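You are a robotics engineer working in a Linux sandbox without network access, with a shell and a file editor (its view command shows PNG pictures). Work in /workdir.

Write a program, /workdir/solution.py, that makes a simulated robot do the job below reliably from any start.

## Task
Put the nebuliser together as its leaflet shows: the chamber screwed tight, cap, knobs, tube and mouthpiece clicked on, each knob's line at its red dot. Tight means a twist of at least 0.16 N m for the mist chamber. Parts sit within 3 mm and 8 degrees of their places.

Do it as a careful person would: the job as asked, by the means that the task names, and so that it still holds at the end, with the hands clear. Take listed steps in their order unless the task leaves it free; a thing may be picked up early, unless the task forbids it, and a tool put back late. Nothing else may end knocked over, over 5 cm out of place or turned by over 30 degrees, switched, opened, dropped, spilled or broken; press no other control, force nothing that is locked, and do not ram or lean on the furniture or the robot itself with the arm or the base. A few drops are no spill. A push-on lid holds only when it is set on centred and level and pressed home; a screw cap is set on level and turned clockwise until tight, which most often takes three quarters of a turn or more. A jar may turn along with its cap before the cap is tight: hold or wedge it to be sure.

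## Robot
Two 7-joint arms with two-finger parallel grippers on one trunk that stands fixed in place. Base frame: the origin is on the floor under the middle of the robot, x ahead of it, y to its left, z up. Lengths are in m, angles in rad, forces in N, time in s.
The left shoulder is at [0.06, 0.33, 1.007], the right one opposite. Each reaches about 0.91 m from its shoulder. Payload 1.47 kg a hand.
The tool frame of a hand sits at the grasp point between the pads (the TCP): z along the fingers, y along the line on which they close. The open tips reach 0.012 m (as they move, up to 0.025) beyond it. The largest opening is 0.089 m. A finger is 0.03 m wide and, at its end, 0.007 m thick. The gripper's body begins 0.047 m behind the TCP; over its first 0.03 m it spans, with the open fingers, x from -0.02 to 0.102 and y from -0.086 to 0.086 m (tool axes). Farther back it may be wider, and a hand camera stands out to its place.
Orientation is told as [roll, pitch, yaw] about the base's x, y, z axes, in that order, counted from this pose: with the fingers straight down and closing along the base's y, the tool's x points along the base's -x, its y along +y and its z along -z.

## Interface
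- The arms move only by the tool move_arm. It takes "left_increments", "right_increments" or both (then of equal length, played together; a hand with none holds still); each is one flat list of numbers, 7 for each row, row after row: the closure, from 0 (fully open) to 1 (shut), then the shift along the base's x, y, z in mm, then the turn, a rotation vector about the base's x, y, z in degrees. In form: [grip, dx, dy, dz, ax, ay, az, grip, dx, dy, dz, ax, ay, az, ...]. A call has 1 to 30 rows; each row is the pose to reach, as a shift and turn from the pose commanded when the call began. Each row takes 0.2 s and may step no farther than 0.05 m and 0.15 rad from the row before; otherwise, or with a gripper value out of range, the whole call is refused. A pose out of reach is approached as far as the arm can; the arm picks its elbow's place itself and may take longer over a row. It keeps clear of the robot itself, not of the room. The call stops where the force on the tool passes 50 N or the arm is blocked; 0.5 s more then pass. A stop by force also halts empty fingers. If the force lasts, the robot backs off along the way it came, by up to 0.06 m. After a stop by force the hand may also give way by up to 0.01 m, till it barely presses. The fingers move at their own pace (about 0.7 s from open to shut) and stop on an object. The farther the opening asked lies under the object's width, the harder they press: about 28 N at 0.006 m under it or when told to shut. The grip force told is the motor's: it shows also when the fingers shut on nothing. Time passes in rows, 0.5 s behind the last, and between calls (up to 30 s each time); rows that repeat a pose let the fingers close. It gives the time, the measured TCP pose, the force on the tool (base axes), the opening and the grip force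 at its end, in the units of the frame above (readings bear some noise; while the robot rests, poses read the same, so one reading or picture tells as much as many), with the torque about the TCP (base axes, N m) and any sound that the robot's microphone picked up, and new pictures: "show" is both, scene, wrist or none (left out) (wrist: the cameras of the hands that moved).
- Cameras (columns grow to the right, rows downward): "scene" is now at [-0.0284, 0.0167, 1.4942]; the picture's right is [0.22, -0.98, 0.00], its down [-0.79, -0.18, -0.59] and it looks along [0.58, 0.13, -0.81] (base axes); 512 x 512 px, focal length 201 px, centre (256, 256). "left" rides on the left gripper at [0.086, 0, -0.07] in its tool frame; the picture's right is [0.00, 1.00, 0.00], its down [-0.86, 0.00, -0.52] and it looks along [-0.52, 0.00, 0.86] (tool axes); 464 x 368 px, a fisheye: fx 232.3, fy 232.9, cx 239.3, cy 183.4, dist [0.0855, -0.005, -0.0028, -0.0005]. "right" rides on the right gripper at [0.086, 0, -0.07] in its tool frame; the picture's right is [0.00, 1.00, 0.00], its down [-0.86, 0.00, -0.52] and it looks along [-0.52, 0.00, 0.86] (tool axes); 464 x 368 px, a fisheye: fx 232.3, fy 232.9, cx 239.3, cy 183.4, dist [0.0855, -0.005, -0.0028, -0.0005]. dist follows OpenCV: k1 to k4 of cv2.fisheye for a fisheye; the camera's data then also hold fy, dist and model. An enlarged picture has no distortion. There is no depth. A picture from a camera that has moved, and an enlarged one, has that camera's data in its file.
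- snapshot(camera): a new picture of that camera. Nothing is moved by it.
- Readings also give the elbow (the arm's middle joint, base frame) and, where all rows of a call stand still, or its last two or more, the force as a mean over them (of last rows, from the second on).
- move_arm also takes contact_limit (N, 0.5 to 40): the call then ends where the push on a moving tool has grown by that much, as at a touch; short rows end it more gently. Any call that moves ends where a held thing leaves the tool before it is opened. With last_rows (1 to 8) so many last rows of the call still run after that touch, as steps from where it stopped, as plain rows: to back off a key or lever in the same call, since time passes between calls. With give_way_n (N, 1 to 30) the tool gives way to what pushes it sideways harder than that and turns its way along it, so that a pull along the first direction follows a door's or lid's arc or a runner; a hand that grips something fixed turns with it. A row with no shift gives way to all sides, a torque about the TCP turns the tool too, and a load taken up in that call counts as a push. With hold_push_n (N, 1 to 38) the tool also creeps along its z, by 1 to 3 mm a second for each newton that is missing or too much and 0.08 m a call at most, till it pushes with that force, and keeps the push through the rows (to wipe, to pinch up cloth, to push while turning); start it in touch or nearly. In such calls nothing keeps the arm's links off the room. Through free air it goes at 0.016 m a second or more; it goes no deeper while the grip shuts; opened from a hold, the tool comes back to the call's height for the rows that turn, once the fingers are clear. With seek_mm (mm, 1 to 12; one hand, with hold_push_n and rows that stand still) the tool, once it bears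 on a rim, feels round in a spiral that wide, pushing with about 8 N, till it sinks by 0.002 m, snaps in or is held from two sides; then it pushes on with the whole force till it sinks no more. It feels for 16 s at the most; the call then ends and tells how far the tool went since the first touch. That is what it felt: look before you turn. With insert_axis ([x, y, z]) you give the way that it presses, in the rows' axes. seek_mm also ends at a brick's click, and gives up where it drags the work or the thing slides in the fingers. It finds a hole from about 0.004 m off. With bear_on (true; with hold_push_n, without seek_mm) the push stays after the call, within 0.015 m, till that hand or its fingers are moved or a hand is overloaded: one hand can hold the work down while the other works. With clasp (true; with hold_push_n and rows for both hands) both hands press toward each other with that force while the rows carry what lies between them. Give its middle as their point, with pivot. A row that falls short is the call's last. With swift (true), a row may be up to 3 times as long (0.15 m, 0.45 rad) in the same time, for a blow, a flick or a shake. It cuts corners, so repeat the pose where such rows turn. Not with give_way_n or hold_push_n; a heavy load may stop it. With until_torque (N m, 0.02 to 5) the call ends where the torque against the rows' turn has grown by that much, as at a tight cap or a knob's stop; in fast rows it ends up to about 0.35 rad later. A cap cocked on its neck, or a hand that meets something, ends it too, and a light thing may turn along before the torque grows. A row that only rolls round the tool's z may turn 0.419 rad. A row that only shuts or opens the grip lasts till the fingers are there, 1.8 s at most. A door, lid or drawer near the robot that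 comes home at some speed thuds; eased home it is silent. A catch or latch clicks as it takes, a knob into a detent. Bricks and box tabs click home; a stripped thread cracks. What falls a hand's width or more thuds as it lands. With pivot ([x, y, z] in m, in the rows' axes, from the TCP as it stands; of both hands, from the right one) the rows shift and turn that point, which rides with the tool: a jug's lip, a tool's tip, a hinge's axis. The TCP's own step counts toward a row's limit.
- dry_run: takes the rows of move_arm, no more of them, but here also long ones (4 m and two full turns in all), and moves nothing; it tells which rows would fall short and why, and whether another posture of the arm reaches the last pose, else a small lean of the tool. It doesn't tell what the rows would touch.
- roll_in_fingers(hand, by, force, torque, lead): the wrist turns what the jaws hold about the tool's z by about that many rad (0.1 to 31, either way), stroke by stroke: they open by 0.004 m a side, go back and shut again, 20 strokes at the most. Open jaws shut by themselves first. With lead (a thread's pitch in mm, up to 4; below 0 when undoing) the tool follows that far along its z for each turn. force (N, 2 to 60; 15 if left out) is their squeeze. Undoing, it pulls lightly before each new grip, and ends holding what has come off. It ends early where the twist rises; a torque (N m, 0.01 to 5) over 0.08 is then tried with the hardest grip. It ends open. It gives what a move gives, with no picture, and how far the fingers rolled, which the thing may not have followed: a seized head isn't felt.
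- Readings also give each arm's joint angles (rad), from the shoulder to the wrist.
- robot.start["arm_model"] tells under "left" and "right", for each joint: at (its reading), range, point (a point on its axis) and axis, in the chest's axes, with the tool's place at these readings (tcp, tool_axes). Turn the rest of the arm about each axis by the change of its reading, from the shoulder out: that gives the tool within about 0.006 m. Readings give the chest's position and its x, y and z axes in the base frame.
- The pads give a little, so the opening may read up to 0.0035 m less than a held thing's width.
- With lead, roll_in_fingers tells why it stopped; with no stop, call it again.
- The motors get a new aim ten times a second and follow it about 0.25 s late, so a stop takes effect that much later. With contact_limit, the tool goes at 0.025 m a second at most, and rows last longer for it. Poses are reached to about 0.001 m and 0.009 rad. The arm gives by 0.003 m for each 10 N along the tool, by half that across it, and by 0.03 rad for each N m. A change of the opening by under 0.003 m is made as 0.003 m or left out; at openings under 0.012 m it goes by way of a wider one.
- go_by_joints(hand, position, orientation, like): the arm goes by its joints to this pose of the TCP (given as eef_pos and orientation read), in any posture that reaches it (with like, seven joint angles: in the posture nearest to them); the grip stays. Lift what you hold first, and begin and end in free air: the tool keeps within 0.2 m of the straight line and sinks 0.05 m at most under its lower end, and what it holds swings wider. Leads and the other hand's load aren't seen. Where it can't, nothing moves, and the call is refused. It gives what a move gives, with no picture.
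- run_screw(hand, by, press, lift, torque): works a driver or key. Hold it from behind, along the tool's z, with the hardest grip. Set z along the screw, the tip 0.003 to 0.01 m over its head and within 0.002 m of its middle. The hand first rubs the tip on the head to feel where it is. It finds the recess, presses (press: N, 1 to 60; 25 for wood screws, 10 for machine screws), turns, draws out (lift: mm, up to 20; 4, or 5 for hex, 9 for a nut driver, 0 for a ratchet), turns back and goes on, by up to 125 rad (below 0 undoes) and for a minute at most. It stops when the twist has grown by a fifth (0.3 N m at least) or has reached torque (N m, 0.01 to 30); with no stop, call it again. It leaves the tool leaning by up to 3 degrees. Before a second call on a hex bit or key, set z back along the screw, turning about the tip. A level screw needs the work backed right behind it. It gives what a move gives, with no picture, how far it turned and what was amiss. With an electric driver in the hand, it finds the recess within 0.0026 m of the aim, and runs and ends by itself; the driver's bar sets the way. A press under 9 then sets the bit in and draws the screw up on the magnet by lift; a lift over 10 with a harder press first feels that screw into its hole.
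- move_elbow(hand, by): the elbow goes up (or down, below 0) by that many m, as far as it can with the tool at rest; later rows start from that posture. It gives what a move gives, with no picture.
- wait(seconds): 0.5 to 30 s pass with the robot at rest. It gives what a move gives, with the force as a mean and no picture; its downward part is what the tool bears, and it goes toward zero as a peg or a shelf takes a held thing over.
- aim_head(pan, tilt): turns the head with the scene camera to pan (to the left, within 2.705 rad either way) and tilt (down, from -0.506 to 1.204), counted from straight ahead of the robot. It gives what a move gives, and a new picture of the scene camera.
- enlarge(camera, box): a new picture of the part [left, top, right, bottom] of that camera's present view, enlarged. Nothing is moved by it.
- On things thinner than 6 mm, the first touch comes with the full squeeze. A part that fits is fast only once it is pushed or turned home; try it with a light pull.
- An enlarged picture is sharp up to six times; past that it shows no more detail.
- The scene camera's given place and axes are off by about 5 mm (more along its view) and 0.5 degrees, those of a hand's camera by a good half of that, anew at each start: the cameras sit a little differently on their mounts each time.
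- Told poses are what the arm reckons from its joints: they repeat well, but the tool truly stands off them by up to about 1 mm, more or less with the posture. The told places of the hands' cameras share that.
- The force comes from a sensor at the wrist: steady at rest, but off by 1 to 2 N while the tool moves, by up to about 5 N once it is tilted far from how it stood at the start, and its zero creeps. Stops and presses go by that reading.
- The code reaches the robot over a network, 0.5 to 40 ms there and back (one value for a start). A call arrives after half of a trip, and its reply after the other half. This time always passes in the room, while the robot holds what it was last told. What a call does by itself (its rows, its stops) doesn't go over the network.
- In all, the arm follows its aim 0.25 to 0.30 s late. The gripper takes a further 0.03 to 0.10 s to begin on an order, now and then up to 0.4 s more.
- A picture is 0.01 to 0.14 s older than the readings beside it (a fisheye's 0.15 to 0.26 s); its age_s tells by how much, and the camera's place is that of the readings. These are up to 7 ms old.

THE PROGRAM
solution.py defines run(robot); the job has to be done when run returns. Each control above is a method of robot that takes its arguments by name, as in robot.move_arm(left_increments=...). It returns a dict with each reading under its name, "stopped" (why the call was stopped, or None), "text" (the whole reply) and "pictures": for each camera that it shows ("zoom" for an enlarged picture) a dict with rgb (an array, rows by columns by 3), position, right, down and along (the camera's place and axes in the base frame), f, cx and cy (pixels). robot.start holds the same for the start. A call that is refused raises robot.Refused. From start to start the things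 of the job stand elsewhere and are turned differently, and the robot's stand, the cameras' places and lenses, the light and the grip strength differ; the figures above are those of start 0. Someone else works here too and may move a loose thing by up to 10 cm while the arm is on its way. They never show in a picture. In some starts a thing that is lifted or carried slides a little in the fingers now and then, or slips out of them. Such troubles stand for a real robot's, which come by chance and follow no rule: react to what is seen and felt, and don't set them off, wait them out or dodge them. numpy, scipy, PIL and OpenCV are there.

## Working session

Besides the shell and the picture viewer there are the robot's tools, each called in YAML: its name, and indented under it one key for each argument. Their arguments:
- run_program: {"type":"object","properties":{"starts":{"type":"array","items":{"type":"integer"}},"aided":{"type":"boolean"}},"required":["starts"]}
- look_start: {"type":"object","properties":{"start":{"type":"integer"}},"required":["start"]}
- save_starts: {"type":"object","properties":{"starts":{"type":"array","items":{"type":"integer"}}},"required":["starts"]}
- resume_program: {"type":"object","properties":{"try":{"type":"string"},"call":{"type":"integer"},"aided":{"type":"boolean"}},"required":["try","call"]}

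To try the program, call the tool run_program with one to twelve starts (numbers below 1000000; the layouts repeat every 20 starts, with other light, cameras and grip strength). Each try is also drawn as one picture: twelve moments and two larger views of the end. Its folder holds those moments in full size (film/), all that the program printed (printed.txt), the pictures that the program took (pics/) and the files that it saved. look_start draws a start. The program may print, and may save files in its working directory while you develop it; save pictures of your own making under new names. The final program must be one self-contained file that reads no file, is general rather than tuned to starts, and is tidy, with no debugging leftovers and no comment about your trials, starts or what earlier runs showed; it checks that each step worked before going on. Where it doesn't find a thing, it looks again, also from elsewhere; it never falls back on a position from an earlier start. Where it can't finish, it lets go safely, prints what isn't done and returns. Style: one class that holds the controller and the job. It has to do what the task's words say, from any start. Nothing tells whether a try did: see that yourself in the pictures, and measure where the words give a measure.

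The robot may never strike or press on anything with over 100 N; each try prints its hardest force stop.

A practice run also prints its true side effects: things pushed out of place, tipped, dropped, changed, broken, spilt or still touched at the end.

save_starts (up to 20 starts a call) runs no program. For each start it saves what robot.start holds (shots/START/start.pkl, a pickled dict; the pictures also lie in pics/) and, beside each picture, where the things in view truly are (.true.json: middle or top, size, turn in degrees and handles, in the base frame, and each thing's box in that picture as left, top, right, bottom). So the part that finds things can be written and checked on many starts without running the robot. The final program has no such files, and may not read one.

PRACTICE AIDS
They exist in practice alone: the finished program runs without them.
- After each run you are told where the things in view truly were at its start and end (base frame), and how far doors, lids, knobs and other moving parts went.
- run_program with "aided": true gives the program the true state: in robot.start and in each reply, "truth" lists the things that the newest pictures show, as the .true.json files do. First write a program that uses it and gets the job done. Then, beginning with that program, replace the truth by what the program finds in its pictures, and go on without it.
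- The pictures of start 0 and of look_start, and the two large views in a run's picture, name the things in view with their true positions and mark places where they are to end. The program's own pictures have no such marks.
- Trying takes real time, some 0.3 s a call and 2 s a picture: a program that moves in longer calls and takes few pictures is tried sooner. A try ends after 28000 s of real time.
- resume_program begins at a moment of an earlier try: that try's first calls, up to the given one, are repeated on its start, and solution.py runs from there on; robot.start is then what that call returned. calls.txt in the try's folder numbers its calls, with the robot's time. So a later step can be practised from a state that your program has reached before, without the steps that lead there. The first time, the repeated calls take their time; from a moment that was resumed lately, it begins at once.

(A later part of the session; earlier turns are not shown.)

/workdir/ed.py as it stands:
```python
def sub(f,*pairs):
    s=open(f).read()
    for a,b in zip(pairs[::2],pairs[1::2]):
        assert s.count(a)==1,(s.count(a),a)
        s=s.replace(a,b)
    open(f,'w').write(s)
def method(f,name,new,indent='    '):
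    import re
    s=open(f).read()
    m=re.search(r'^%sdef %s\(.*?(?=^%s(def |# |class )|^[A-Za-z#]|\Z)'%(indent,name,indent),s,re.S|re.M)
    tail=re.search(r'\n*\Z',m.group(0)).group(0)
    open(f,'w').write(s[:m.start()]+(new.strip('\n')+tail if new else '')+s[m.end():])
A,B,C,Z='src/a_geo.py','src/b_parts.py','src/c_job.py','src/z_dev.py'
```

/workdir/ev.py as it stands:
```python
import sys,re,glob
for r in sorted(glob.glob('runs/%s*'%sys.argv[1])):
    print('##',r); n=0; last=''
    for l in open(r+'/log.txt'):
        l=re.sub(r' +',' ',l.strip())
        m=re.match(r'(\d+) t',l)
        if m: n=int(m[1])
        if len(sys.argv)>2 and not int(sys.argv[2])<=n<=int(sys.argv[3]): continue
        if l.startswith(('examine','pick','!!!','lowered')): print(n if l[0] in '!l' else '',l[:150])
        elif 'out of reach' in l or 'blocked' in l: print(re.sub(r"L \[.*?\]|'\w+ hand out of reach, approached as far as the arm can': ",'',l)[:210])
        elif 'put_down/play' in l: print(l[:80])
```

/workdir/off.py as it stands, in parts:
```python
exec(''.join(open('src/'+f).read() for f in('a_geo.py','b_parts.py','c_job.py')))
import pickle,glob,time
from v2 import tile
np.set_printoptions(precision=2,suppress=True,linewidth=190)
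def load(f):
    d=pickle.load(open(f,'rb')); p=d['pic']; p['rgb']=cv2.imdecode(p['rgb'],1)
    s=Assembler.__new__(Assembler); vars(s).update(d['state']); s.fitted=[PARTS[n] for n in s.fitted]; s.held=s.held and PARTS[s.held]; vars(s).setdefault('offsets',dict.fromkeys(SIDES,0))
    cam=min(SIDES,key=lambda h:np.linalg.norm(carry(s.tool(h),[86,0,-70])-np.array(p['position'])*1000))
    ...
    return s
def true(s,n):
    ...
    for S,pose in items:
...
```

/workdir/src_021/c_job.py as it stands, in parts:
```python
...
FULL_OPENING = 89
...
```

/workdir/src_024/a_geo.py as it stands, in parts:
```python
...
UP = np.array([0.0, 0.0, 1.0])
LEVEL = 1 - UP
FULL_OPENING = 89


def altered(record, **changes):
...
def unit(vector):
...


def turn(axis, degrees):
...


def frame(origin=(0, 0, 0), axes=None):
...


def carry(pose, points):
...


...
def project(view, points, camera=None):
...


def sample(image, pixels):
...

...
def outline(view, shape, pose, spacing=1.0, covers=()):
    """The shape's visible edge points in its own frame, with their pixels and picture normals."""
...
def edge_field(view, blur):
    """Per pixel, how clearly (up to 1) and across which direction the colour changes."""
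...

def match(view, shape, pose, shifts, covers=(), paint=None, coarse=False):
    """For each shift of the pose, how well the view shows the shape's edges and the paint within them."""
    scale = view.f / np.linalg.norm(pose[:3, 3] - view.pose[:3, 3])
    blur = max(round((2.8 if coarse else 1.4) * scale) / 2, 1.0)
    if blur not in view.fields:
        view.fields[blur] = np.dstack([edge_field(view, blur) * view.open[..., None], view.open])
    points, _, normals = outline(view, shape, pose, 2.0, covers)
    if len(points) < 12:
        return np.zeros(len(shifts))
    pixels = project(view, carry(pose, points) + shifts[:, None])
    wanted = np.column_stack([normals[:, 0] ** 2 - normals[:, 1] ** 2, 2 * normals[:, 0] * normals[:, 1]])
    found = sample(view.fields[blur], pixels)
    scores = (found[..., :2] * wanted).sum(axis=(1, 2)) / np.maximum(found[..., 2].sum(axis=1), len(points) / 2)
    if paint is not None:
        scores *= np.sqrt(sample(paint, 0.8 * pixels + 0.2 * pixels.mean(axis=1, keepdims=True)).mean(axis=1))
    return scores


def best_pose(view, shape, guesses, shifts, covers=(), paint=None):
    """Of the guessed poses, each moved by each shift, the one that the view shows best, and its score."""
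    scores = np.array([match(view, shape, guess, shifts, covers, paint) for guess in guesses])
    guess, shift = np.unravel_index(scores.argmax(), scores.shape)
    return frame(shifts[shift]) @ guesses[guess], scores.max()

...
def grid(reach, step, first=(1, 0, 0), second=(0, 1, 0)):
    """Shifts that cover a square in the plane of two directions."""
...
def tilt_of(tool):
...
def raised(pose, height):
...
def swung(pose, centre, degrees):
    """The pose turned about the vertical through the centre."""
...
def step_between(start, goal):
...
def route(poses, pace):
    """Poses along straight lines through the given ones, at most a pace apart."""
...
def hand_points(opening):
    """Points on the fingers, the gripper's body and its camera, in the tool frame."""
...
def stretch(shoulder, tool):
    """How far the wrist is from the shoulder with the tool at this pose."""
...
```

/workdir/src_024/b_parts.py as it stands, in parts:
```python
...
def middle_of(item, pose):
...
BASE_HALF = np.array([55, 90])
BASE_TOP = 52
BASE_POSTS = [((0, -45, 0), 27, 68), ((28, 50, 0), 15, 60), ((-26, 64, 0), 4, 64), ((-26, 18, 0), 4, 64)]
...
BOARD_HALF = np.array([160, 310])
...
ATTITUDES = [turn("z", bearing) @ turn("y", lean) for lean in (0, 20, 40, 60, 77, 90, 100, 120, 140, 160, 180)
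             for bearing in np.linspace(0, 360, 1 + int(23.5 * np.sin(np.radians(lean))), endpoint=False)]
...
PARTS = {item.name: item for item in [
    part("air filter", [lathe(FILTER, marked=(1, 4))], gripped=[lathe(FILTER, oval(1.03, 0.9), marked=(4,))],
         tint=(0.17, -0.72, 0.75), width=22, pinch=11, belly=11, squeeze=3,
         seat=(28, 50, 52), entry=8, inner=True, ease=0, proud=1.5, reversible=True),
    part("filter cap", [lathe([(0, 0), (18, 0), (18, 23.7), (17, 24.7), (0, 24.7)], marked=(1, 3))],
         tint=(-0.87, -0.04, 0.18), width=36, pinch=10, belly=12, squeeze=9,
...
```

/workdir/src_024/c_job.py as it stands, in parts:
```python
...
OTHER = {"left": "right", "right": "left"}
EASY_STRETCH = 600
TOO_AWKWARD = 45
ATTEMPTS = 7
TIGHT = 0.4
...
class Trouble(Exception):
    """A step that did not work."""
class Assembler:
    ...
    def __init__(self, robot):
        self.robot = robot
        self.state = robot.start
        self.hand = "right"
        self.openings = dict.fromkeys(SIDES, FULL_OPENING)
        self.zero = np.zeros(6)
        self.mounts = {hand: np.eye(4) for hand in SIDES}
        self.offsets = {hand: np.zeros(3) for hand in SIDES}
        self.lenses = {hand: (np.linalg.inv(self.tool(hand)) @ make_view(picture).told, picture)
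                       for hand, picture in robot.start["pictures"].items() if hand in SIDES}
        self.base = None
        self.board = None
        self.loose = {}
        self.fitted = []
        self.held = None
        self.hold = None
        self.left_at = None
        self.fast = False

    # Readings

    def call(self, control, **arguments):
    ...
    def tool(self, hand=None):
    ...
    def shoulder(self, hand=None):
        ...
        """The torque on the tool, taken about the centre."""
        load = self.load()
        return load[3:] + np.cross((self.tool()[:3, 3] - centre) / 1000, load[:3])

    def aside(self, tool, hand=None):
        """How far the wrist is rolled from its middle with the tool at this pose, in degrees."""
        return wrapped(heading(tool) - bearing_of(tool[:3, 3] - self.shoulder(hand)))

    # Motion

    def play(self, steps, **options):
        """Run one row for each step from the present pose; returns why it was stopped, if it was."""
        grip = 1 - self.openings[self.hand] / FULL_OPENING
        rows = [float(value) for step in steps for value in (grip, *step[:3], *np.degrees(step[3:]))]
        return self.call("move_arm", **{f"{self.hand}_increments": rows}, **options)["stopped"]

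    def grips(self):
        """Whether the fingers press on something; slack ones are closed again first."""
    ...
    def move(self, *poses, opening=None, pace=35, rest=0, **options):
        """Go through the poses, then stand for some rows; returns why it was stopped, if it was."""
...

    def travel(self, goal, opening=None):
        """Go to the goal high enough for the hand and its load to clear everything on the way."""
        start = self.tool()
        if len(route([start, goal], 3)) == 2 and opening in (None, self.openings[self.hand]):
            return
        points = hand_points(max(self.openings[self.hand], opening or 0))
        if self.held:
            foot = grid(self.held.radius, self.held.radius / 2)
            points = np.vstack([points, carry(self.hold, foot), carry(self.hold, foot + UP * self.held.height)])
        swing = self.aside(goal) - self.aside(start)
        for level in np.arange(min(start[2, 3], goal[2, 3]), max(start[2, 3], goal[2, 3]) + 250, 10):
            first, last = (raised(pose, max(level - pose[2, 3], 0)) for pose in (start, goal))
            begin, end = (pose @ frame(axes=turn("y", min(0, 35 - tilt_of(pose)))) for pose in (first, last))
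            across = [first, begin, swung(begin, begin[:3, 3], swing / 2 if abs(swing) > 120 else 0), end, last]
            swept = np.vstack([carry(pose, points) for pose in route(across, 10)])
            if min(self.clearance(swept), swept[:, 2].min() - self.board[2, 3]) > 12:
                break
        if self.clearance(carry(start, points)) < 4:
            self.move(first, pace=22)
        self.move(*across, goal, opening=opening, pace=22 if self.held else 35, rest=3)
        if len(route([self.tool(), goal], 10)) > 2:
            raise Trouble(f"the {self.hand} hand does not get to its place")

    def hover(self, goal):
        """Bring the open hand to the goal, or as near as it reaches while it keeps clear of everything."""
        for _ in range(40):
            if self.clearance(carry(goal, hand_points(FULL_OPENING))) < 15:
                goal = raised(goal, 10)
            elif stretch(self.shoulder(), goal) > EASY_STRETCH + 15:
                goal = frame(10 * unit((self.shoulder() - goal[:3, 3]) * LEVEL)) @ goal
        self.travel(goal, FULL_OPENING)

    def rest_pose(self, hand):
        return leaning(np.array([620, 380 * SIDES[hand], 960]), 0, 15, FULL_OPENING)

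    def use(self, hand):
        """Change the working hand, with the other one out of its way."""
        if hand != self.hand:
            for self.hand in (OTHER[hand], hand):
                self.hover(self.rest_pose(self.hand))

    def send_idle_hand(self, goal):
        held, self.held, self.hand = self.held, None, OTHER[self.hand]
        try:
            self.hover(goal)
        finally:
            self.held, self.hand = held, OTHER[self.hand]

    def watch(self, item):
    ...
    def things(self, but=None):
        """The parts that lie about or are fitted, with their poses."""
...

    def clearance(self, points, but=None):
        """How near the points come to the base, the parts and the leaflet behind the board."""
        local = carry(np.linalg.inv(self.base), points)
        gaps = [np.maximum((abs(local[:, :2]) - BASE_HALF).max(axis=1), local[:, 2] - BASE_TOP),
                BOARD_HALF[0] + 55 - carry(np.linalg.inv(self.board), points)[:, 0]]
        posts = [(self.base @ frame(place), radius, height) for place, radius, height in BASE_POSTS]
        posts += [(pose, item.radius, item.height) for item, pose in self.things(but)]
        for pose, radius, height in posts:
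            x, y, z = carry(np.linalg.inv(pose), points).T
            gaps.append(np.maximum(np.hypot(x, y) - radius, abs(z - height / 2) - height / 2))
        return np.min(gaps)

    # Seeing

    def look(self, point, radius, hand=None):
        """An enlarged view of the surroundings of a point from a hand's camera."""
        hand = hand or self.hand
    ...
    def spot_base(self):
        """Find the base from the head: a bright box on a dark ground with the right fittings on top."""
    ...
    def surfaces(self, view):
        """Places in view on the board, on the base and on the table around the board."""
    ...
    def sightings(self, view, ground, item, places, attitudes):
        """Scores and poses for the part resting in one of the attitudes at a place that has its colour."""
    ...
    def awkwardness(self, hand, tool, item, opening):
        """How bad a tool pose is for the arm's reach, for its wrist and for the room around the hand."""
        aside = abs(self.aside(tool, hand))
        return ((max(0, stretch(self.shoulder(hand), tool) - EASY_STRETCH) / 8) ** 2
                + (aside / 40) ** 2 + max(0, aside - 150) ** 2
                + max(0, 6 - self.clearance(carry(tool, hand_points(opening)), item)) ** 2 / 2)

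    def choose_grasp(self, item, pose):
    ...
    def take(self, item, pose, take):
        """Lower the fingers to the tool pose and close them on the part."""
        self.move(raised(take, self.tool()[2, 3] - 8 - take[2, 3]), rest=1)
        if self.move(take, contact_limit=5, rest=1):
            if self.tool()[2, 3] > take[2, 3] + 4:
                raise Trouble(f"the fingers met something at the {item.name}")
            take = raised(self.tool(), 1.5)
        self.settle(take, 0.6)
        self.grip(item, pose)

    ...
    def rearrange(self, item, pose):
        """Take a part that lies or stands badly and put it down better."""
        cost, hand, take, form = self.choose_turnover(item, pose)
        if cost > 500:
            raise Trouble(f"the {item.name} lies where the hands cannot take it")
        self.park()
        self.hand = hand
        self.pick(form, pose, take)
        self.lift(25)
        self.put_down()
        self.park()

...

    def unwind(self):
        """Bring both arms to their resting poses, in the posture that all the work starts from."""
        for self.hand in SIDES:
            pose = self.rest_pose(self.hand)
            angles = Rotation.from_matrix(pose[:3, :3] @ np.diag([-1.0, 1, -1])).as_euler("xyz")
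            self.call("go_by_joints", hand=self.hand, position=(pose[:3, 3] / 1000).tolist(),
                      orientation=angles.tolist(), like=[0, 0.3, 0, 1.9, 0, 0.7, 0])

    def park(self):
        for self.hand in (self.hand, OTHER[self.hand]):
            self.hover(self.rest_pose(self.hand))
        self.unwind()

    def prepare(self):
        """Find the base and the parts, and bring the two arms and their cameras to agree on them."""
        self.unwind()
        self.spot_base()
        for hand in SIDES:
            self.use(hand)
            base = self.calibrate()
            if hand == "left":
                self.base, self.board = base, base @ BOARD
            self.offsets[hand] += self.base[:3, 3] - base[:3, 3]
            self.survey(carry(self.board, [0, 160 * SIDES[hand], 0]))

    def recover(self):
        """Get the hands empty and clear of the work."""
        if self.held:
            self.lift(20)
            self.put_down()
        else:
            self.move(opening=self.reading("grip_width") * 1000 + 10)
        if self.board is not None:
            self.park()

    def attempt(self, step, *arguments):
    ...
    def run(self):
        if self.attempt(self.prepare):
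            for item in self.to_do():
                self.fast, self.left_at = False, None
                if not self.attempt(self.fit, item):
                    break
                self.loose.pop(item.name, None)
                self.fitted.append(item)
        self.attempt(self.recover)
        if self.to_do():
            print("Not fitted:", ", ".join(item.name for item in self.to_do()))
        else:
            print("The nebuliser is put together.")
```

View /workdir/start0/pics/000_scene.png

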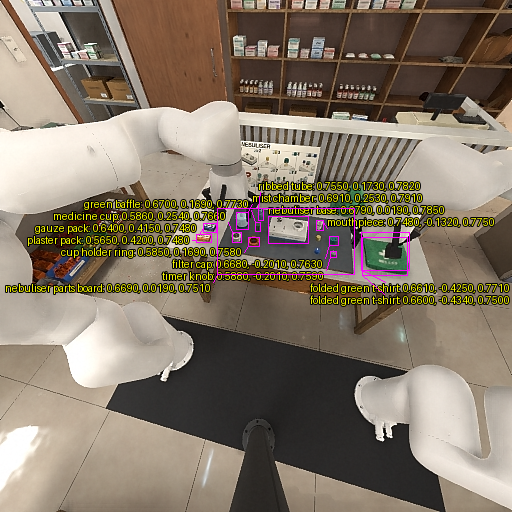

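```bash
cd /workdir && cat > e12.py <<'E'
from ed import *
sub(C,'EASY_STRETCH = 600\n','EASY_STRETCH = 260, 600\n')
method(C,'travel','''
    def travel(self, goal, opening=None):
        """Go to the goal high enough for the hand and its load to clear everything on the way."""
        start = self.tool()
        if len(route([start, goal], 3)) == 2 and opening in (None, self.openings[self.hand]):
            return
        points = hand_points(max(self.openings[self.hand], opening or 0))
        if self.held:
            foot = grid(self.held.radius, self.held.radius / 2)
            points = np.vstack([points, carry(self.hold, foot), carry(self.hold, foot + UP * self.held.height)])
        swing = self.aside(goal) - self.aside(start)
        for level in np.arange(min(start[2, 3], goal[2, 3]), max(start[2, 3], goal[2, 3]) + 250, 10):
            first, last = (raised(pose, max(level - pose[2, 3], 0)) for pose in (start, goal))
            begin, end = (pose @ frame(axes=turn("y", min(0, 35 - tilt_of(pose)))) for pose in (first, last))
            across = [first, begin, swung(begin, begin[:3, 3], swing / 2 if abs(swing) > 120 else 0), end, last]
            swept = np.vstack([carry(pose, points) for pose in route(across, 10)])
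            if min(self.clearance(swept), swept[:, 2].min() - self.board[2, 3]) > 12:
                break
        if self.clearance(carry(start, points)) < 4:
            self.move(first, pace=22)
        self.move(*across, goal, opening=opening, pace=22 if self.held else 35, rest=3)
        if len(route([self.tool(), goal], 10)) > 2:
            raise Trouble(f"the {self.hand} hand does not get to its place")
''')
method(C,'hover','''
    def hover(self, goal):
        """Bring the open hand to the goal, or as near as it easily gets while it keeps clear of everything."""
        for _ in range(40):
            points = carry(goal, hand_points(FULL_OPENING))
            if self.clearance(points) < 15:
                goal = raised(goal, 10)
            else:
                excess = max(0, 10 - self.before_leaflet(points)) or self.strain(goal)
                goal = frame(np.clip(excess, -10, 10) * unit((self.shoulder() - goal[:3, 3]) * LEVEL)) @ goal
        try:
            self.travel(goal, FULL_OPENING)
        except Trouble:
            self.move(raised(self.tool(), max(0, FREE_AIR - self.tool()[2, 3])), rest=3)
            if self.clearance(carry(raised(self.tool(), -50), hand_points(FULL_OPENING))) < 30:
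                raise
            self.unwind(raised(self.rest_pose(self.hand), 100))
            self.travel(goal, FULL_OPENING)

    def unwind(self, goal):
        """Go to a goal in free air by the joints, into the posture that all the work starts from."""
        angles = Rotation.from_matrix(goal[:3, :3] @ np.diag([-1.0, 1, -1])).as_euler("xyz")
        self.call("go_by_joints", hand=self.hand, position=(goal[:3, 3] / 1000).tolist(),
                  orientation=angles.tolist(), like=[0, 0.3, 0, 1.9, 0, 0.7, 0])
@@''')
s=open(C).read()
i=s.index('    def unwind(self):'); j=s.index('    def prepare(self):')
s=s[:i]+'''    def park(self):
        for self.hand in (self.hand, OTHER[self.hand]):
            if self.board is not None:
                self.hover(self.rest_pose(self.hand))
            self.unwind(self.rest_pose(self.hand))

'''+s[j:]
s=s.replace('\n@@','')
open(C,'w').write(s)
sub(C,'''        self.unwind()
        self.spot_base()''','''        self.park()
        self.spot_base()''','''        if self.board is not None:
            self.park()
''','''        self.park()
''','TOO_AWKWARD = 45\n','FREE_AIR = 1060\nTOO_AWKWARD = 45\n',
'''    # Motion
''','''    def strain(self, tool, hand=None):
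        """By how much the arm is stretched too far, or below zero folded too much, with the tool at this pose."""
        length = stretch(self.shoulder(hand), tool)
        return length - np.clip(length, *EASY_STRETCH)

    # Motion
''','''        return ((max(0, stretch(self.shoulder(hand), tool) - EASY_STRETCH) / 8) ** 2
                + (aside / 40) ** 2 + max(0, aside - 150) ** 2
                + max(0, 6 - self.clearance(carry(tool, hand_points(opening)), item)) ** 2 / 2)
''','''        points = carry(tool, hand_points(opening))
        room = min(self.clearance(points, item), self.before_leaflet(points))
        alike = sum(np.exp(-np.sum((step_between(tool, other) / np.repeat([20, 0.5], 3)) ** 2)) for other in self.mishaps)
        return ((self.strain(tool, hand) / 8) ** 2 + (aside / 40) ** 2 + max(0, aside - 150) ** 2
                + max(0, 6 - room) ** 2 / 2 + 40 * alike)
''','''"""How bad a tool pose is for the arm's reach, for its wrist and for the room around the hand."""''',
'''"""How bad a tool pose is for the arm, its wrist and the room around the hand, and how like one that failed."""''',
'''        self.fast = False

    # Readings''','''        self.fast = False
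        self.mishaps = []

    # Readings''',
'''                self.fast, self.left_at = False, None
''','''                self.fast, self.left_at, self.mishaps = False, None, []
''',
'''            if self.tool()[2, 3] > take[2, 3] + 4:
''','''            if self.tool()[2, 3] > take[2, 3] + 4:
                self.mishaps.append(take)
''')
method(C,'clearance','''
    def clearance(self, points, but=None):
        """How near the points come to the base and the parts."""
        local = carry(np.linalg.inv(self.base), points)
        gaps = [np.maximum((abs(local[:, :2]) - BASE_HALF).max(axis=1), local[:, 2] - BASE_TOP)]
        posts = [(self.base @ frame(place), radius, height) for place, radius, height in BASE_POSTS]
        posts += [(pose, item.radius, item.height) for item, pose in self.things(but)]
        for pose, radius, height in posts:
            x, y, z = carry(np.linalg.inv(pose), points).T
            gaps.append(np.maximum(np.hypot(x, y) - radius, abs(z - height / 2) - height / 2))
        return np.min(gaps)

    def before_leaflet(self, points):
        """How near the points come to the leaflet that stands behind the board."""
        return BOARD_HALF[0] + 55 - carry(np.linalg.inv(self.board), points)[:, 0].max()
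''')
E
python3 e12.py && grep -n "EASY_STRETCH\|unwind" src/c_job.py; python3 ev.py 024_start23 | cut -c1-150| head -70; python3 ev.py 024_start31 | cut -c1-150| head -50
```

```text
3:EASY_STRETCH = 260, 600
76:        return length - np.clip(length, *EASY_STRETCH)
160:            self.unwind(raised(self.rest_pose(self.hand), 100))
163:    def unwind(self, goal):
850:            self.unwind(self.rest_pose(self.hand))
## runs/024_start23
 pick 34 air filter right w 22 [ 692.53 -124.89 751.1 ] yaw 3.1 sl 0.0 bearing 20 tilt 27 effort 8
43 !!!!! TROUBLE injected drop of air filter
 examine 56 air filter [680.46 21.88 813.24] sl 1 dir 15 share 0.76 [0.681, 0.022, 0.813] 0
 pick 56 air filter left w 22 [680.46 21.88 803.1 ] yaw -160.1 sl 0.0 bearing -40 tilt 27 effort 8
79 lowered air filter True gap 0.2
 pick 88 filter cap right w 36 [ 696.38 -194.78 751.1 ] yaw 3.0 sl 0.0 bearing 20 tilt 27 effort 3
97 !!!!! TROUBLE injected drop of filter cap
 examine 111 filter cap [532.75 15.95 763.35] sl 180 dir -176 share 0.91 [0.533, 0.016, 0.763] 180
 pick 114 filter cap right w 36 [532.79 15.96 775.84] yaw -178.8 sl 179.8 bearing 34 tilt 75 effort 73
123 t337 rearrange/put_down/play r [584.87 -41.77 787.51] yaw -39.7 sl 164.6 L [
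 examine 136 filter cap [571.12 -34.63 769.02] sl 90 dir 140 share 0.86 [0.571, -0.035, 0.769] 90
 pick 139 filter cap left w 36 [580.61 -42.54 769.16] yaw 103.7 sl 90.2 bearing -40 tilt 60 effort 46
148 t408 rearrange/put_down/play l [569.9 58.4 783.2] yaw -80.0 sl 149.8 L [ 0.2
 pick 155 filter cap left w 36 [566.92 67.47 751.1 ] yaw 3.0 sl 0.0 bearing -20 tilt 20 effort 2
156 !!!!! TROUBLE the filter cap is not where it was
 pick 163 filter cap left w 36 [592.41 -15.52 751.1 ] yaw 3.0 sl 0.0 bearing -30 tilt 20 effort 2
195 lowered filter cap True gap 1.2
 pick 220 mist knob right w 24 [ 612.48 -128.28 751.1 ] yaw 2.7 sl 0.0 bearing 30 tilt 20 effort 3
236 lowered mist knob True gap 1.5
 pick 256 timer knob right w 24 [ 616.46 -198.29 751.1 ] yaw 2.7 sl 0.0 bearing 20 tilt 20 effort 3
265 !!!!! TROUBLE injected drop of timer knob
 examine 278 timer knob [696.54 -16.82 804.07] sl 29 dir -63 share 0.14 [0.634, -0.027, 0.763] 88
 examine 284 timer knob [633.78 -26.28 763.21] sl 89 dir 3 share 0.77 [0.634, -0.027, 0.763] 88
283 !!!!! TROUBLE the timer knob is not where it was
 examine 297 timer knob [697.06 -17.29 806.24] sl 31 dir -62 share 0.16 [0.634, -0.027, 0.763] 88
 examine 303 timer knob [645.53 -26.41 820.49] sl 85 dir 3 share 0.25 [0.634, -0.027, 0.763] 88
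 examine 313 timer knob [650.55 -50.5 811.95] sl 91 dir -166 share 0.22 [0.634, -0.027, 0.763] 88
 examine 319 timer knob [633.73 -26.41 762.92] sl 89 dir 3 share 0.80 [0.634, -0.027, 0.763] 88
318 !!!!! TROUBLE the timer knob is not where it was
 examine 332 timer knob [694.81 -17.55 804.87] sl 20 dir -73 share 0.18 [0.634, -0.027, 0.763] 88
 examine 338 timer knob [645.3 -26.18 820.45] sl 85 dir 3 share 0.26 [0.634, -0.027, 0.763] 88
 examine 348 timer knob [650.66 -51.44 812.16] sl 90 dir -166 share 0.22 [0.634, -0.027, 0.763] 88
 examine 354 timer knob [632.56 -26.83 763.84] sl 93 dir -176 share 0.58 [0.634, -0.027, 0.763] 88
 pick 358 timer knob right w 24 [642.12 -26.14 763.83] yaw -86.7 sl 92.7 bearing 2 tilt 75 effort 66
370 !!!!! TROUBLE the timer knob slipped out of the fingers
 examine 382 timer knob [ 608.77 -208.13 759.93] sl 1 dir 122 share 0.67 [0.609, -0.208, 0.759] 0
 pick 384 timer knob right w 24 [ 609.14 -207.45 751.1 ] yaw -34.2 sl 0.0 bearing -10 tilt 20 effort 3
392 t1126 set_on/travel/play r [626.87 -3.47 863.71] yaw 22.1 sl 159.7  w 23.6 27 {'row 13 (row 13: joint 7 at its end (1 is at the shoulder); short b
392 !!!!! TROUBLE the right hand does not get to its place
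393 t1127 recover/lift/play r [625.17 -4.37 874.51] yaw 22.1 sl 159.8  w 23.6 28 {'row 4 (row 4: the arm is stretched; short by 0.005 m and 0.0 rad)'}
395 t1135 recover/put_down/play r [ 579.07 -131.97 784.61] yaw 20.2 sl 159.8 L [
 pick 405 timer knob right w 24 [ 578.8 -131.63 751.1 ] yaw -3.9 sl 0.0 bearing 20 tilt 20 effort 3
420 lowered timer knob True gap 1.4
 pick 443 cup holder ring left w 51.6 [591.48 169.35 751.1 ] yaw 2.7 sl 0.0 bearing -20 tilt 20 effort 2
452 !!!!! TROUBLE injected drop of cup holder ring
 examine 465 cup holder ring [599.83 108.68 758.65] sl 0 dir 54 share 0.94 [0.601, 0.108, 0.758] 0
 pick 466 cup holder ring left w 51.6 [599.83 108.68 751.1 ] yaw -2.7 sl 0.0 bearing -30 tilt 20 effort 2
481 lowered cup holder ring True gap 0.0
 pick 488 medicine cup left w 46 [587.57 254.62 751.1 ] yaw 3.2 sl 0.0 bearing -20 tilt 20 effort 4
504 lowered medicine cup True gap 0.2
 pick 511 green baffle left w 27 [677.35 174.07 751.1 ] yaw 3.8 sl 0.0 bearing -20 tilt 20 effort 19
527 lowered green baffle True gap 0.6
 pick 534 mist chamber left w 60 [692.32 260.32 751.1 ] yaw 2.9 sl 0.0 bearing -20 tilt 20 effort 2
553 lowered mist chamber True gap 8.5
 pick 669 ribbed tube left w 25 [761.7 183.38 751.1 ] yaw 3.7 sl 0.0 bearing -20 tilt 20 effort 2
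685 lowered ribbed tube True gap 1.3
 pick 710 mouthpiece right w 25.2 [ 772.55 -120.5 751.1 ] yaw 2.6 sl 0.0 bearing 50 tilt 20 effort 3
722 !!!!! TROUBLE the mouthpiece slipped out of the fingers
 examine 735 mouthpiece [ 716.4 -153. 762.6] sl 99 dir -144 share 0.94 [0.717, -0.154, 0.762] 99
 pick 739 mouthpiece right w 25.2 [ 736.06 -138.83 766.26] yaw -141.8 sl 98.6 bearing 36 tilt 70 effort 47
748 t1824 rearrange/put_down/play r [ 593.97 -185.97 782.41] yaw -20.2 sl 150.9 
 pick 757 mouthpiece right w 25.2 [ 580.85 -181.55 751.1 ] yaw 154.9 sl 0.0 bearing 20 tilt 20 effort 2
779 lowered mouthpiece True gap 5.9
## runs/024_start31
 pick 34 air filter right w 22 [ 696.96 -105.26 750.88] yaw 2.4 sl 0.0 bearing 30 tilt 27 effort 9
43 !!!!! TROUBLE injected drop of air filter
 examine 56 air filter [713.05 -60.46 761.66] sl 90 dir -155 share 0.98 [0.713, -0.061, 0.762] 90
 pick 59 air filter right w 21.3 [722.7 -55.95 761.88] yaw -81.1 sl 90.0 bearing -65 tilt -10 effort 132
69 t203 rearrange/put_down/play r [574.62 91.89 785.53] yaw 60.0 sl 165.0 L [ 0.
 examine 82 air filter [574.13 89.56 762.63] sl 90 dir 150 share 0.99 [0.574, 0.09, 0.762] 90
 pick 85 air filter left w 22 [583.33 84.2 761.87] yaw 168.4 sl 89.6 bearing -30 tilt 75 effort 47
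94 t276 rearrange/put_down/play l [580.4 -24.5 779.7] yaw -80.0 sl 165.5 L [0. 0
 pick 102 air filter left w 22 [577.53 -10.96 750.88] yaw 2.4 sl 0.0 bearing -30 tilt 20 effort 7
122 lowered air filter True gap 0.2
 pick 131 filter cap right w 36 [ 699.92 -175.9 750.88] yaw 2.4 sl 0.0 bearing 20 tilt 34 effort 4
140 !!!!! TROUBLE injected drop of filter cap
 examine 153 filter cap [ 695.88 -106.41 763.23] sl 180 dir 58 share 0.94 [0.695, -0.107, 0.763] 180
 pick 156 filter cap right w 36 [ 695.87 -106.43 775.63] yaw -179.8 sl 179.9 bearing 13 tilt 70 effort 75
160 !!!!! TROUBLE the fingers met something at the filter cap
 examine 172 filter cap [ 695.77 -106.33 763.32] sl 180 dir 86 share 0.95 [0.695, -0.107, 0.763] 180
 pick 175 filter cap right w 36 [ 695.77 -106.35 775.62] yaw -179.4 sl 179.9 bearing 26 tilt 70 effort 75
185 t514 rearrange/put_down/play r [574.52 7.49 784.93] yaw 100.3 sl 155.0 L [-1
 examine 199 filter cap [577.93 -11.26 769.25] sl 90 dir -79 share 0.87 [0.578, -0.012, 0.769] 90
 pick 202 filter cap left w 36 [575.59 0.86 768.89] yaw -171.0 sl 90.0 bearing -79 tilt -15 effort 48
211 t594 rearrange/put_down/play l [556.6 94.9 777. ] yaw -19.6 sl 104.9 L [ 0. 
 pick 218 filter cap left w 36 [572.68 88.35 750.88] yaw 2.4 sl 0.0 bearing -20 tilt 20 effort 2
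238 lowered filter cap True gap 1.4
 pick 263 mist knob right w 24 [ 617.25 -108.54 750.88] yaw 2.6 sl 0.0 bearing 30 tilt 20 effort 3
283 lowered mist knob True gap 1.8
 pick 306 timer knob right w 24 [ 577.83 -131.62 750.88] yaw -4.0 sl 0.0 bearing 20 tilt 20 effort 3
315 !!!!! TROUBLE injected drop of timer knob
 examine 328 timer knob [627.98 -15.29 759.43] sl 180 dir 67 share 0.92 [0.628, -0.016, 0.759] 180
 pick 332 timer knob right w 24 [627.95 -15.15 767.5 ] yaw -97.1 sl 179.9 bearing 2 tilt 75 effort 77
344 t876 rearrange/put_down/play r [572.82 54.59 781.13] yaw 100.1 sl 165.2 L [-
 examine 357 timer knob [575.23 40.15 763.3 ] sl 86 dir -81 share 0.63 [0.575, 0.04, 0.763] 90
 pick 361 timer knob left w 24 [573.94 48.77 762.85] yaw 8.5 sl 85.9 bearing -81 tilt -10 effort 48
370 t977 rearrange/put_down/play l [ 574.1 -144.7 784.4] yaw -59.2 sl 104.2 L [ 
 pick 379 timer knob right w 24 [ 583.36 -160.14 750.88] yaw 75.4 sl 0.0 bearing 70 tilt 20 effort 6
396 lowered timer knob True gap 1.2
 pick 419 cup holder ring left w 51.6 [597.64 190.13 750.88] yaw 2.6 sl 0.0 bearing -20 tilt 20 effort 2
437 lowered cup holder ring True gap 0.2
 pick 444 medicine cup left w 46 [594.08 274.76 750.88] yaw 2.5 sl 0.0 bearing -20 tilt 20 effort 4
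464 lowered medicine cup True gap 0.3
 pick 471 green baffle left w 27 [683.56 193.77 750.88] yaw 2.7 sl 0.0 bearing -20 tilt 20 effort 19
480 !!!!! TROUBLE injected drop of green baffle
501 t1220 hover/travel/play r [ 703.92 -100.91 1174.63] yaw 0.1 sl 159.7  w 89.0 0 {'row 7 (row 7: the arm is stretched; short by 0.012 m and 0.0 rad)
502 !!!!! TROUBLE the right hand does not get to its place
 examine 535 green baffle [ 563.3 -410.93 757. ] sl 139 dir -47 share 0.14 [0.32, 0.105, 0.011] 78
538 t1332 hover/travel/play r [ 702.92 -290.31 1231.33] yaw 0.0 sl 159.5  w 89.0 0 {'row 9 (row 9: joint 1 at its end (1 is at the shoulder); short by
539 !!!!! TROUBLE the right hand does not get to its place
 examine 572 green baffle [ 564.56 -412.23 756.48] sl 140 dir -45 share 0.13 [0.32, 0.105, 0.011] 78
575 t1442 hover/travel/play r [ 705.22 -291.31 1227.03] yaw 0.2 sl 159.7  w 89.0 0 {'row 8 (row 8: the arm is stretched; short by 0.006 m and 0.0 rad)
576 !!!!! TROUBLE the right hand does not get to its place
```

```bash
cd /workdir && cat > e13.py <<'E'
from ed import *
method(A,'match','''
def match(view, shape, pose, shifts, covers=(), paint=None, coarse=False):
    """For each shift of the pose, how well the view shows the shape's edges.

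    With paint, the shape also has to be filled with it, and edges that all run one way count less.
    """
    scale = view.f / np.linalg.norm(pose[:3, 3] - view.pose[:3, 3])
    blur = max(round((2.8 if coarse else 1.4) * scale) / 2, 1.0)
    if blur not in view.fields:
        view.fields[blur] = np.dstack([edge_field(view, blur) * view.open[..., None], view.open])
    points, _, normals = outline(view, shape, pose, 2.0, covers)
    if len(points) < 12:
        return np.zeros(len(shifts))
    pixels = project(view, carry(pose, points) + shifts[:, None])
    wanted = np.column_stack([normals[:, 0] ** 2 - normals[:, 1] ** 2, 2 * normals[:, 0] * normals[:, 1]])
    found = sample(view.fields[blur], pixels)
    support = (found[..., :2] * wanted).sum(axis=2) / np.maximum(found[..., 2:].sum(axis=1), len(points) / 2)
    if paint is None:
        return support.sum(axis=1)
    one_way = np.linalg.norm(support @ (wanted - wanted.mean(axis=0)), axis=1)
    filled = sample(paint, 0.8 * pixels + 0.2 * pixels.mean(axis=1, keepdims=True)).mean(axis=1)
    return (support.sum(axis=1) - ANISO * one_way) * np.sqrt(filled)
''','')
sub(A,'FULL_OPENING = 89\n','FULL_OPENING = 89\nANISO = 0.7\n')
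E
python3 e13.py; cat > t5.py <<'E'
from off import *
import off,sys
from multiprocessing import Pool
cv2.setNumThreads(1)
def job(a):
    f,name,T=a; s=load(f); v=s.view; item=PARTS[name]; t0=time.time()
    ground=np.median(sample(v.rgb,project(v,s.surfaces(v)[0][::20])),axis=0); c=np.array(T['centre'])*1000
    out=''
    others=[(np.array(t['centre'])*1000,PARTS[n].radius+3) for n,t in s.T.items() if n in PARTS and n!=name]
    for off.ANISO in (0,0.7):
      for places in s.surfaces(v):
        places=places[np.linalg.norm((places-c)*LEVEL,axis=1)<200]
        F=sorted([(-sc,np.linalg.norm(middle_of(item,p)-c)) for sc,_,p in s.sightings(v,ground,item,places,ATTITUDES[::2]) if all(np.linalg.norm(middle_of(item,p)-o)>r for o,r in others)])
        out+=' | '+' '.join('%.2f@%.0f'%(-a,b) for a,b in F[:3])
      out+='\n'+' '*30
    print(f[5:16],name.ljust(16),T['tilt'],'z%.0f'%c[2],out.rstrip(),flush=True)
if __name__=='__main__':
    J=[]
    for r,n,name in (('024_start20',262,'timer knob'),('024_start23',270,'timer knob'),('024_start23',375,'timer knob'),('024_start23',727,'mouthpiece'),('024_start31',320,'timer knob'),('024_start31',349,'timer knob')):
        f=[f for f in sorted(glob.glob('runs/'+r+'/v*.pkl')) if int(f[-8:-4])>=n-3][0]
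        J.append((f,name,load(f).T[name]))
    for r in sorted(glob.glob('runs/022*')):
        fs=[f for f in sorted(glob.glob(r+'/v*.pkl')) if 'experiment/overlook' in pickle.load(open(f,'rb'))['who']]
        T=load(fs[-1]).T
        for name in ('timer knob','mouthpiece','medicine cup','mist chamber','ribbed tube'):
            if T[name]['centre'][2]>.7: J.append((fs[0 if T[name]['centre'][1]>.1 else 1 if T[name]['centre'][1]>-.06 else 2],name,T[name]))
    Pool(2).map(job,J,1)
E
time python3 t5.py
```

```text
024_start20 timer knob       90 z763  | 0.46@92 0.44@173 0.42@148 | 0.39@119 0.39@122 0.34@135 | 0.60@180 0.56@158 0.53@173
                               | 0.42@93 0.31@3 0.23@172 | 0.38@119 0.32@118 0.27@113 | 0.38@180 0.32@158 0.32@187
024_start23 timer knob       88 z763  | 0.40@6 0.40@166 0.39@110 | 0.46@80 0.44@146 0.42@147 | 0.38@167 0.38@168 0.38@169
                               | 0.25@140 0.25@113 0.25@146 | 0.40@80 0.36@82 0.34@78 | 0.31@169 0.29@172 0.27@168
024_start23 timer knob       0 z759  | 0.77@4 0.51@7 0.29@119 | 0.47@209 0.44@196 0.41@194 | 0.42@105 0.39@101 0.38@163
                               | 0.76@4 0.50@7 0.21@86 | 0.41@209 0.30@170 0.27@204 | 0.29@131 0.28@114 0.26@188
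024_start23 mouthpiece       99 z762  | 0.55@13 0.53@7 0.28@188 | 0.40@137 0.39@132 0.36@191 | 0.31@167 0.31@164 0.30@166
                               | 0.51@7 0.42@13 0.21@150 | 0.32@132 0.31@139 0.24@191 | 0.30@203 0.24@180 0.24@201
024_start31 timer knob       180 z759  | 0.60@4 0.50@4 0.48@154 | 0.48@91 0.40@67 0.36@79 | 0.37@155 0.37@137 0.36@158
                               | 0.56@4 0.48@4 0.34@159 | 0.41@97 0.32@67 0.24@158 | 0.31@162 0.31@155 0.30@171
024_start31 timer knob       90 z763  | 0.41@1 0.34@3 0.34@181 | 0.41@144 0.40@101 0.38@98 | 0.40@118 0.40@118 0.37@126
                               | 0.40@1 0.31@3 0.20@181 | 0.42@146 0.29@121 0.25@157 | 0.33@118 0.33@118 0.26@177
022_start27 timer knob       0 z811  | 0.40@169 0.36@144 0.36@172 | 0.64@0 0.42@4 0.37@51 | 0.50@197 0.49@197 0.46@186
                               | 0.27@169 0.24@172 0.23@87 | 0.57@1 0.40@4 0.31@15 | 0.33@197 0.33@200 0.28@187
022_start27 mouthpiece       99 z762  | 0.60@3 0.49@20 0.33@179 | 0.34@163 0.33@81 0.33@114 | 0.41@187 0.39@195 0.38@195
                               | 0.53@3 0.48@20 0.17@21 | 0.31@165 0.31@87 0.29@86 | 0.21@188 0.21@194 0.18@187
022_start27 mist chamber     0 z843  | 0.12@73 0.12@73 0.10@150 | 0.43@3 0.36@19 0.25@30 | 0.12@173 0.12@199 0.12@178
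                               | 0.11@73 0.10@74 0.08@149 | 0.41@3 0.33@19 0.23@81 | 0.06@172 0.05@178 0.05@179
022_start27 ribbed tube      0 z782  | 0.62@1 0.59@6 0.57@3 | 0.27@148 0.25@146 0.16@85 | 
                               | 0.61@1 0.57@6 0.55@3 | 0.21@147 0.20@146 0.12@135 |
022_start29 timer knob       0 z759  | 0.62@4 0.29@193 0.24@65 | 0.43@205 0.37@203 0.30@200 | 0.48@163 0.48@201 0.47@144
                               | 0.59@4 0.17@193 0.12@75 | 0.39@203 0.38@203 0.23@200 | 0.33@163 0.30@199 0.29@144
022_start29 mouthpiece       97 z762  | 0.55@6 0.29@201 0.28@140 | 0.42@119 0.42@120 0.39@114 | 0.42@187 0.41@191 0.39@168
                               | 0.48@6 0.24@90 0.19@201 | 0.40@120 0.40@120 0.40@120 | 0.24@197 0.22@188 0.18@181
022_start29 ribbed tube      0 z834  |  | 0.43@4 0.18@19 0.15@24 | 
                               |  | 0.45@1 0.16@21 0.05@26 |
022_start33 timer knob       0 z759  | 0.39@5 0.34@181 0.31@68 | 0.45@163 0.45@163 0.42@97 | 0.51@202 0.49@168 0.48@154
                               | 0.38@5 0.23@181 0.22@65 | 0.40@97 0.36@92 0.29@186 | 0.33@202 0.32@168 0.29@154
022_start29 medicine cup     180 z766  | 0.77@1 0.77@1 0.36@15 | 0.50@173 0.41@172 0.41@195 | 0.42@158 0.38@182 0.38@196
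                               | 0.76@1 0.75@1 0.33@15 | 0.49@173 0.38@172 0.37@195 | 0.32@158 0.28@192 0.25@202
022_start33 mouthpiece       99 z762  | 0.51@20 0.34@19 0.28@166 | 0.42@160 0.38@161 0.32@189 | 0.32@189 0.31@170 0.29@190
                               | 0.46@20 0.21@115 0.20@115 | 0.39@139 0.36@161 0.25@197 | 0.26@193 0.21@120 0.21@183
022_start33 medicine cup     161 z773  | 0.67@9 0.31@13 0.27@186 | 0.52@202 0.46@196 0.35@120 | 0.35@176 0.34@203 0.26@174
                               | 0.63@9 0.26@13 0.19@186 | 0.44@206 0.40@196 0.35@120 | 0.26@172 0.23@187 0.20@198
022_start33 ribbed tube      91 z763  | 0.46@24 0.35@5 0.28@178 | 0.17@98 0.09@101 | 
                               | 0.41@24 0.21@10 0.20@178 | 0.14@98 0.06@100 |
022_start33 mist chamber     0 z843  | 0.28@67 0.17@77 0.13@90 | 0.44@1 0.23@91 0.23@89 | 0.10@157 0.09@197 0.08@175
                               | 0.26@66 0.14@78 0.10@90 | 0.41@1 0.22@91 0.21@86 | 0.09@171 0.05@175 0.05@175
real	5m56.827s
user	11m29.923s
sys	0m4.629s
```

```bash
cd /workdir && cat > t6.py <<'E'
from off import *
ims=[]
for r,n,name in (('024_start20',262,'timer knob'),('024_start23',270,'timer knob'),('024_start31',349,'timer knob')):
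    f=[f for f in sorted(glob.glob('runs/'+r+'/v*.pkl')) if int(f[-8:-4])>=n-3][0]
    s=load(f); im=s.pic['rgb'].copy(); u=project(s.view,np.array(s.T[name]['centre'])*1000)
    cv2.circle(im,tuple(u.astype(int)),30,(255,0,255),1); print(im.shape,s.view.f)
    ims.append(cv2.resize(im,(620,620)))
cv2.imwrite('m.png',np.hstack(ims)[:,:,::-1])
E
python3 t6.py
```

```text
(464, 464, 3) 228.4
(464, 464, 3) 228.5
(464, 464, 3) 228.5
```

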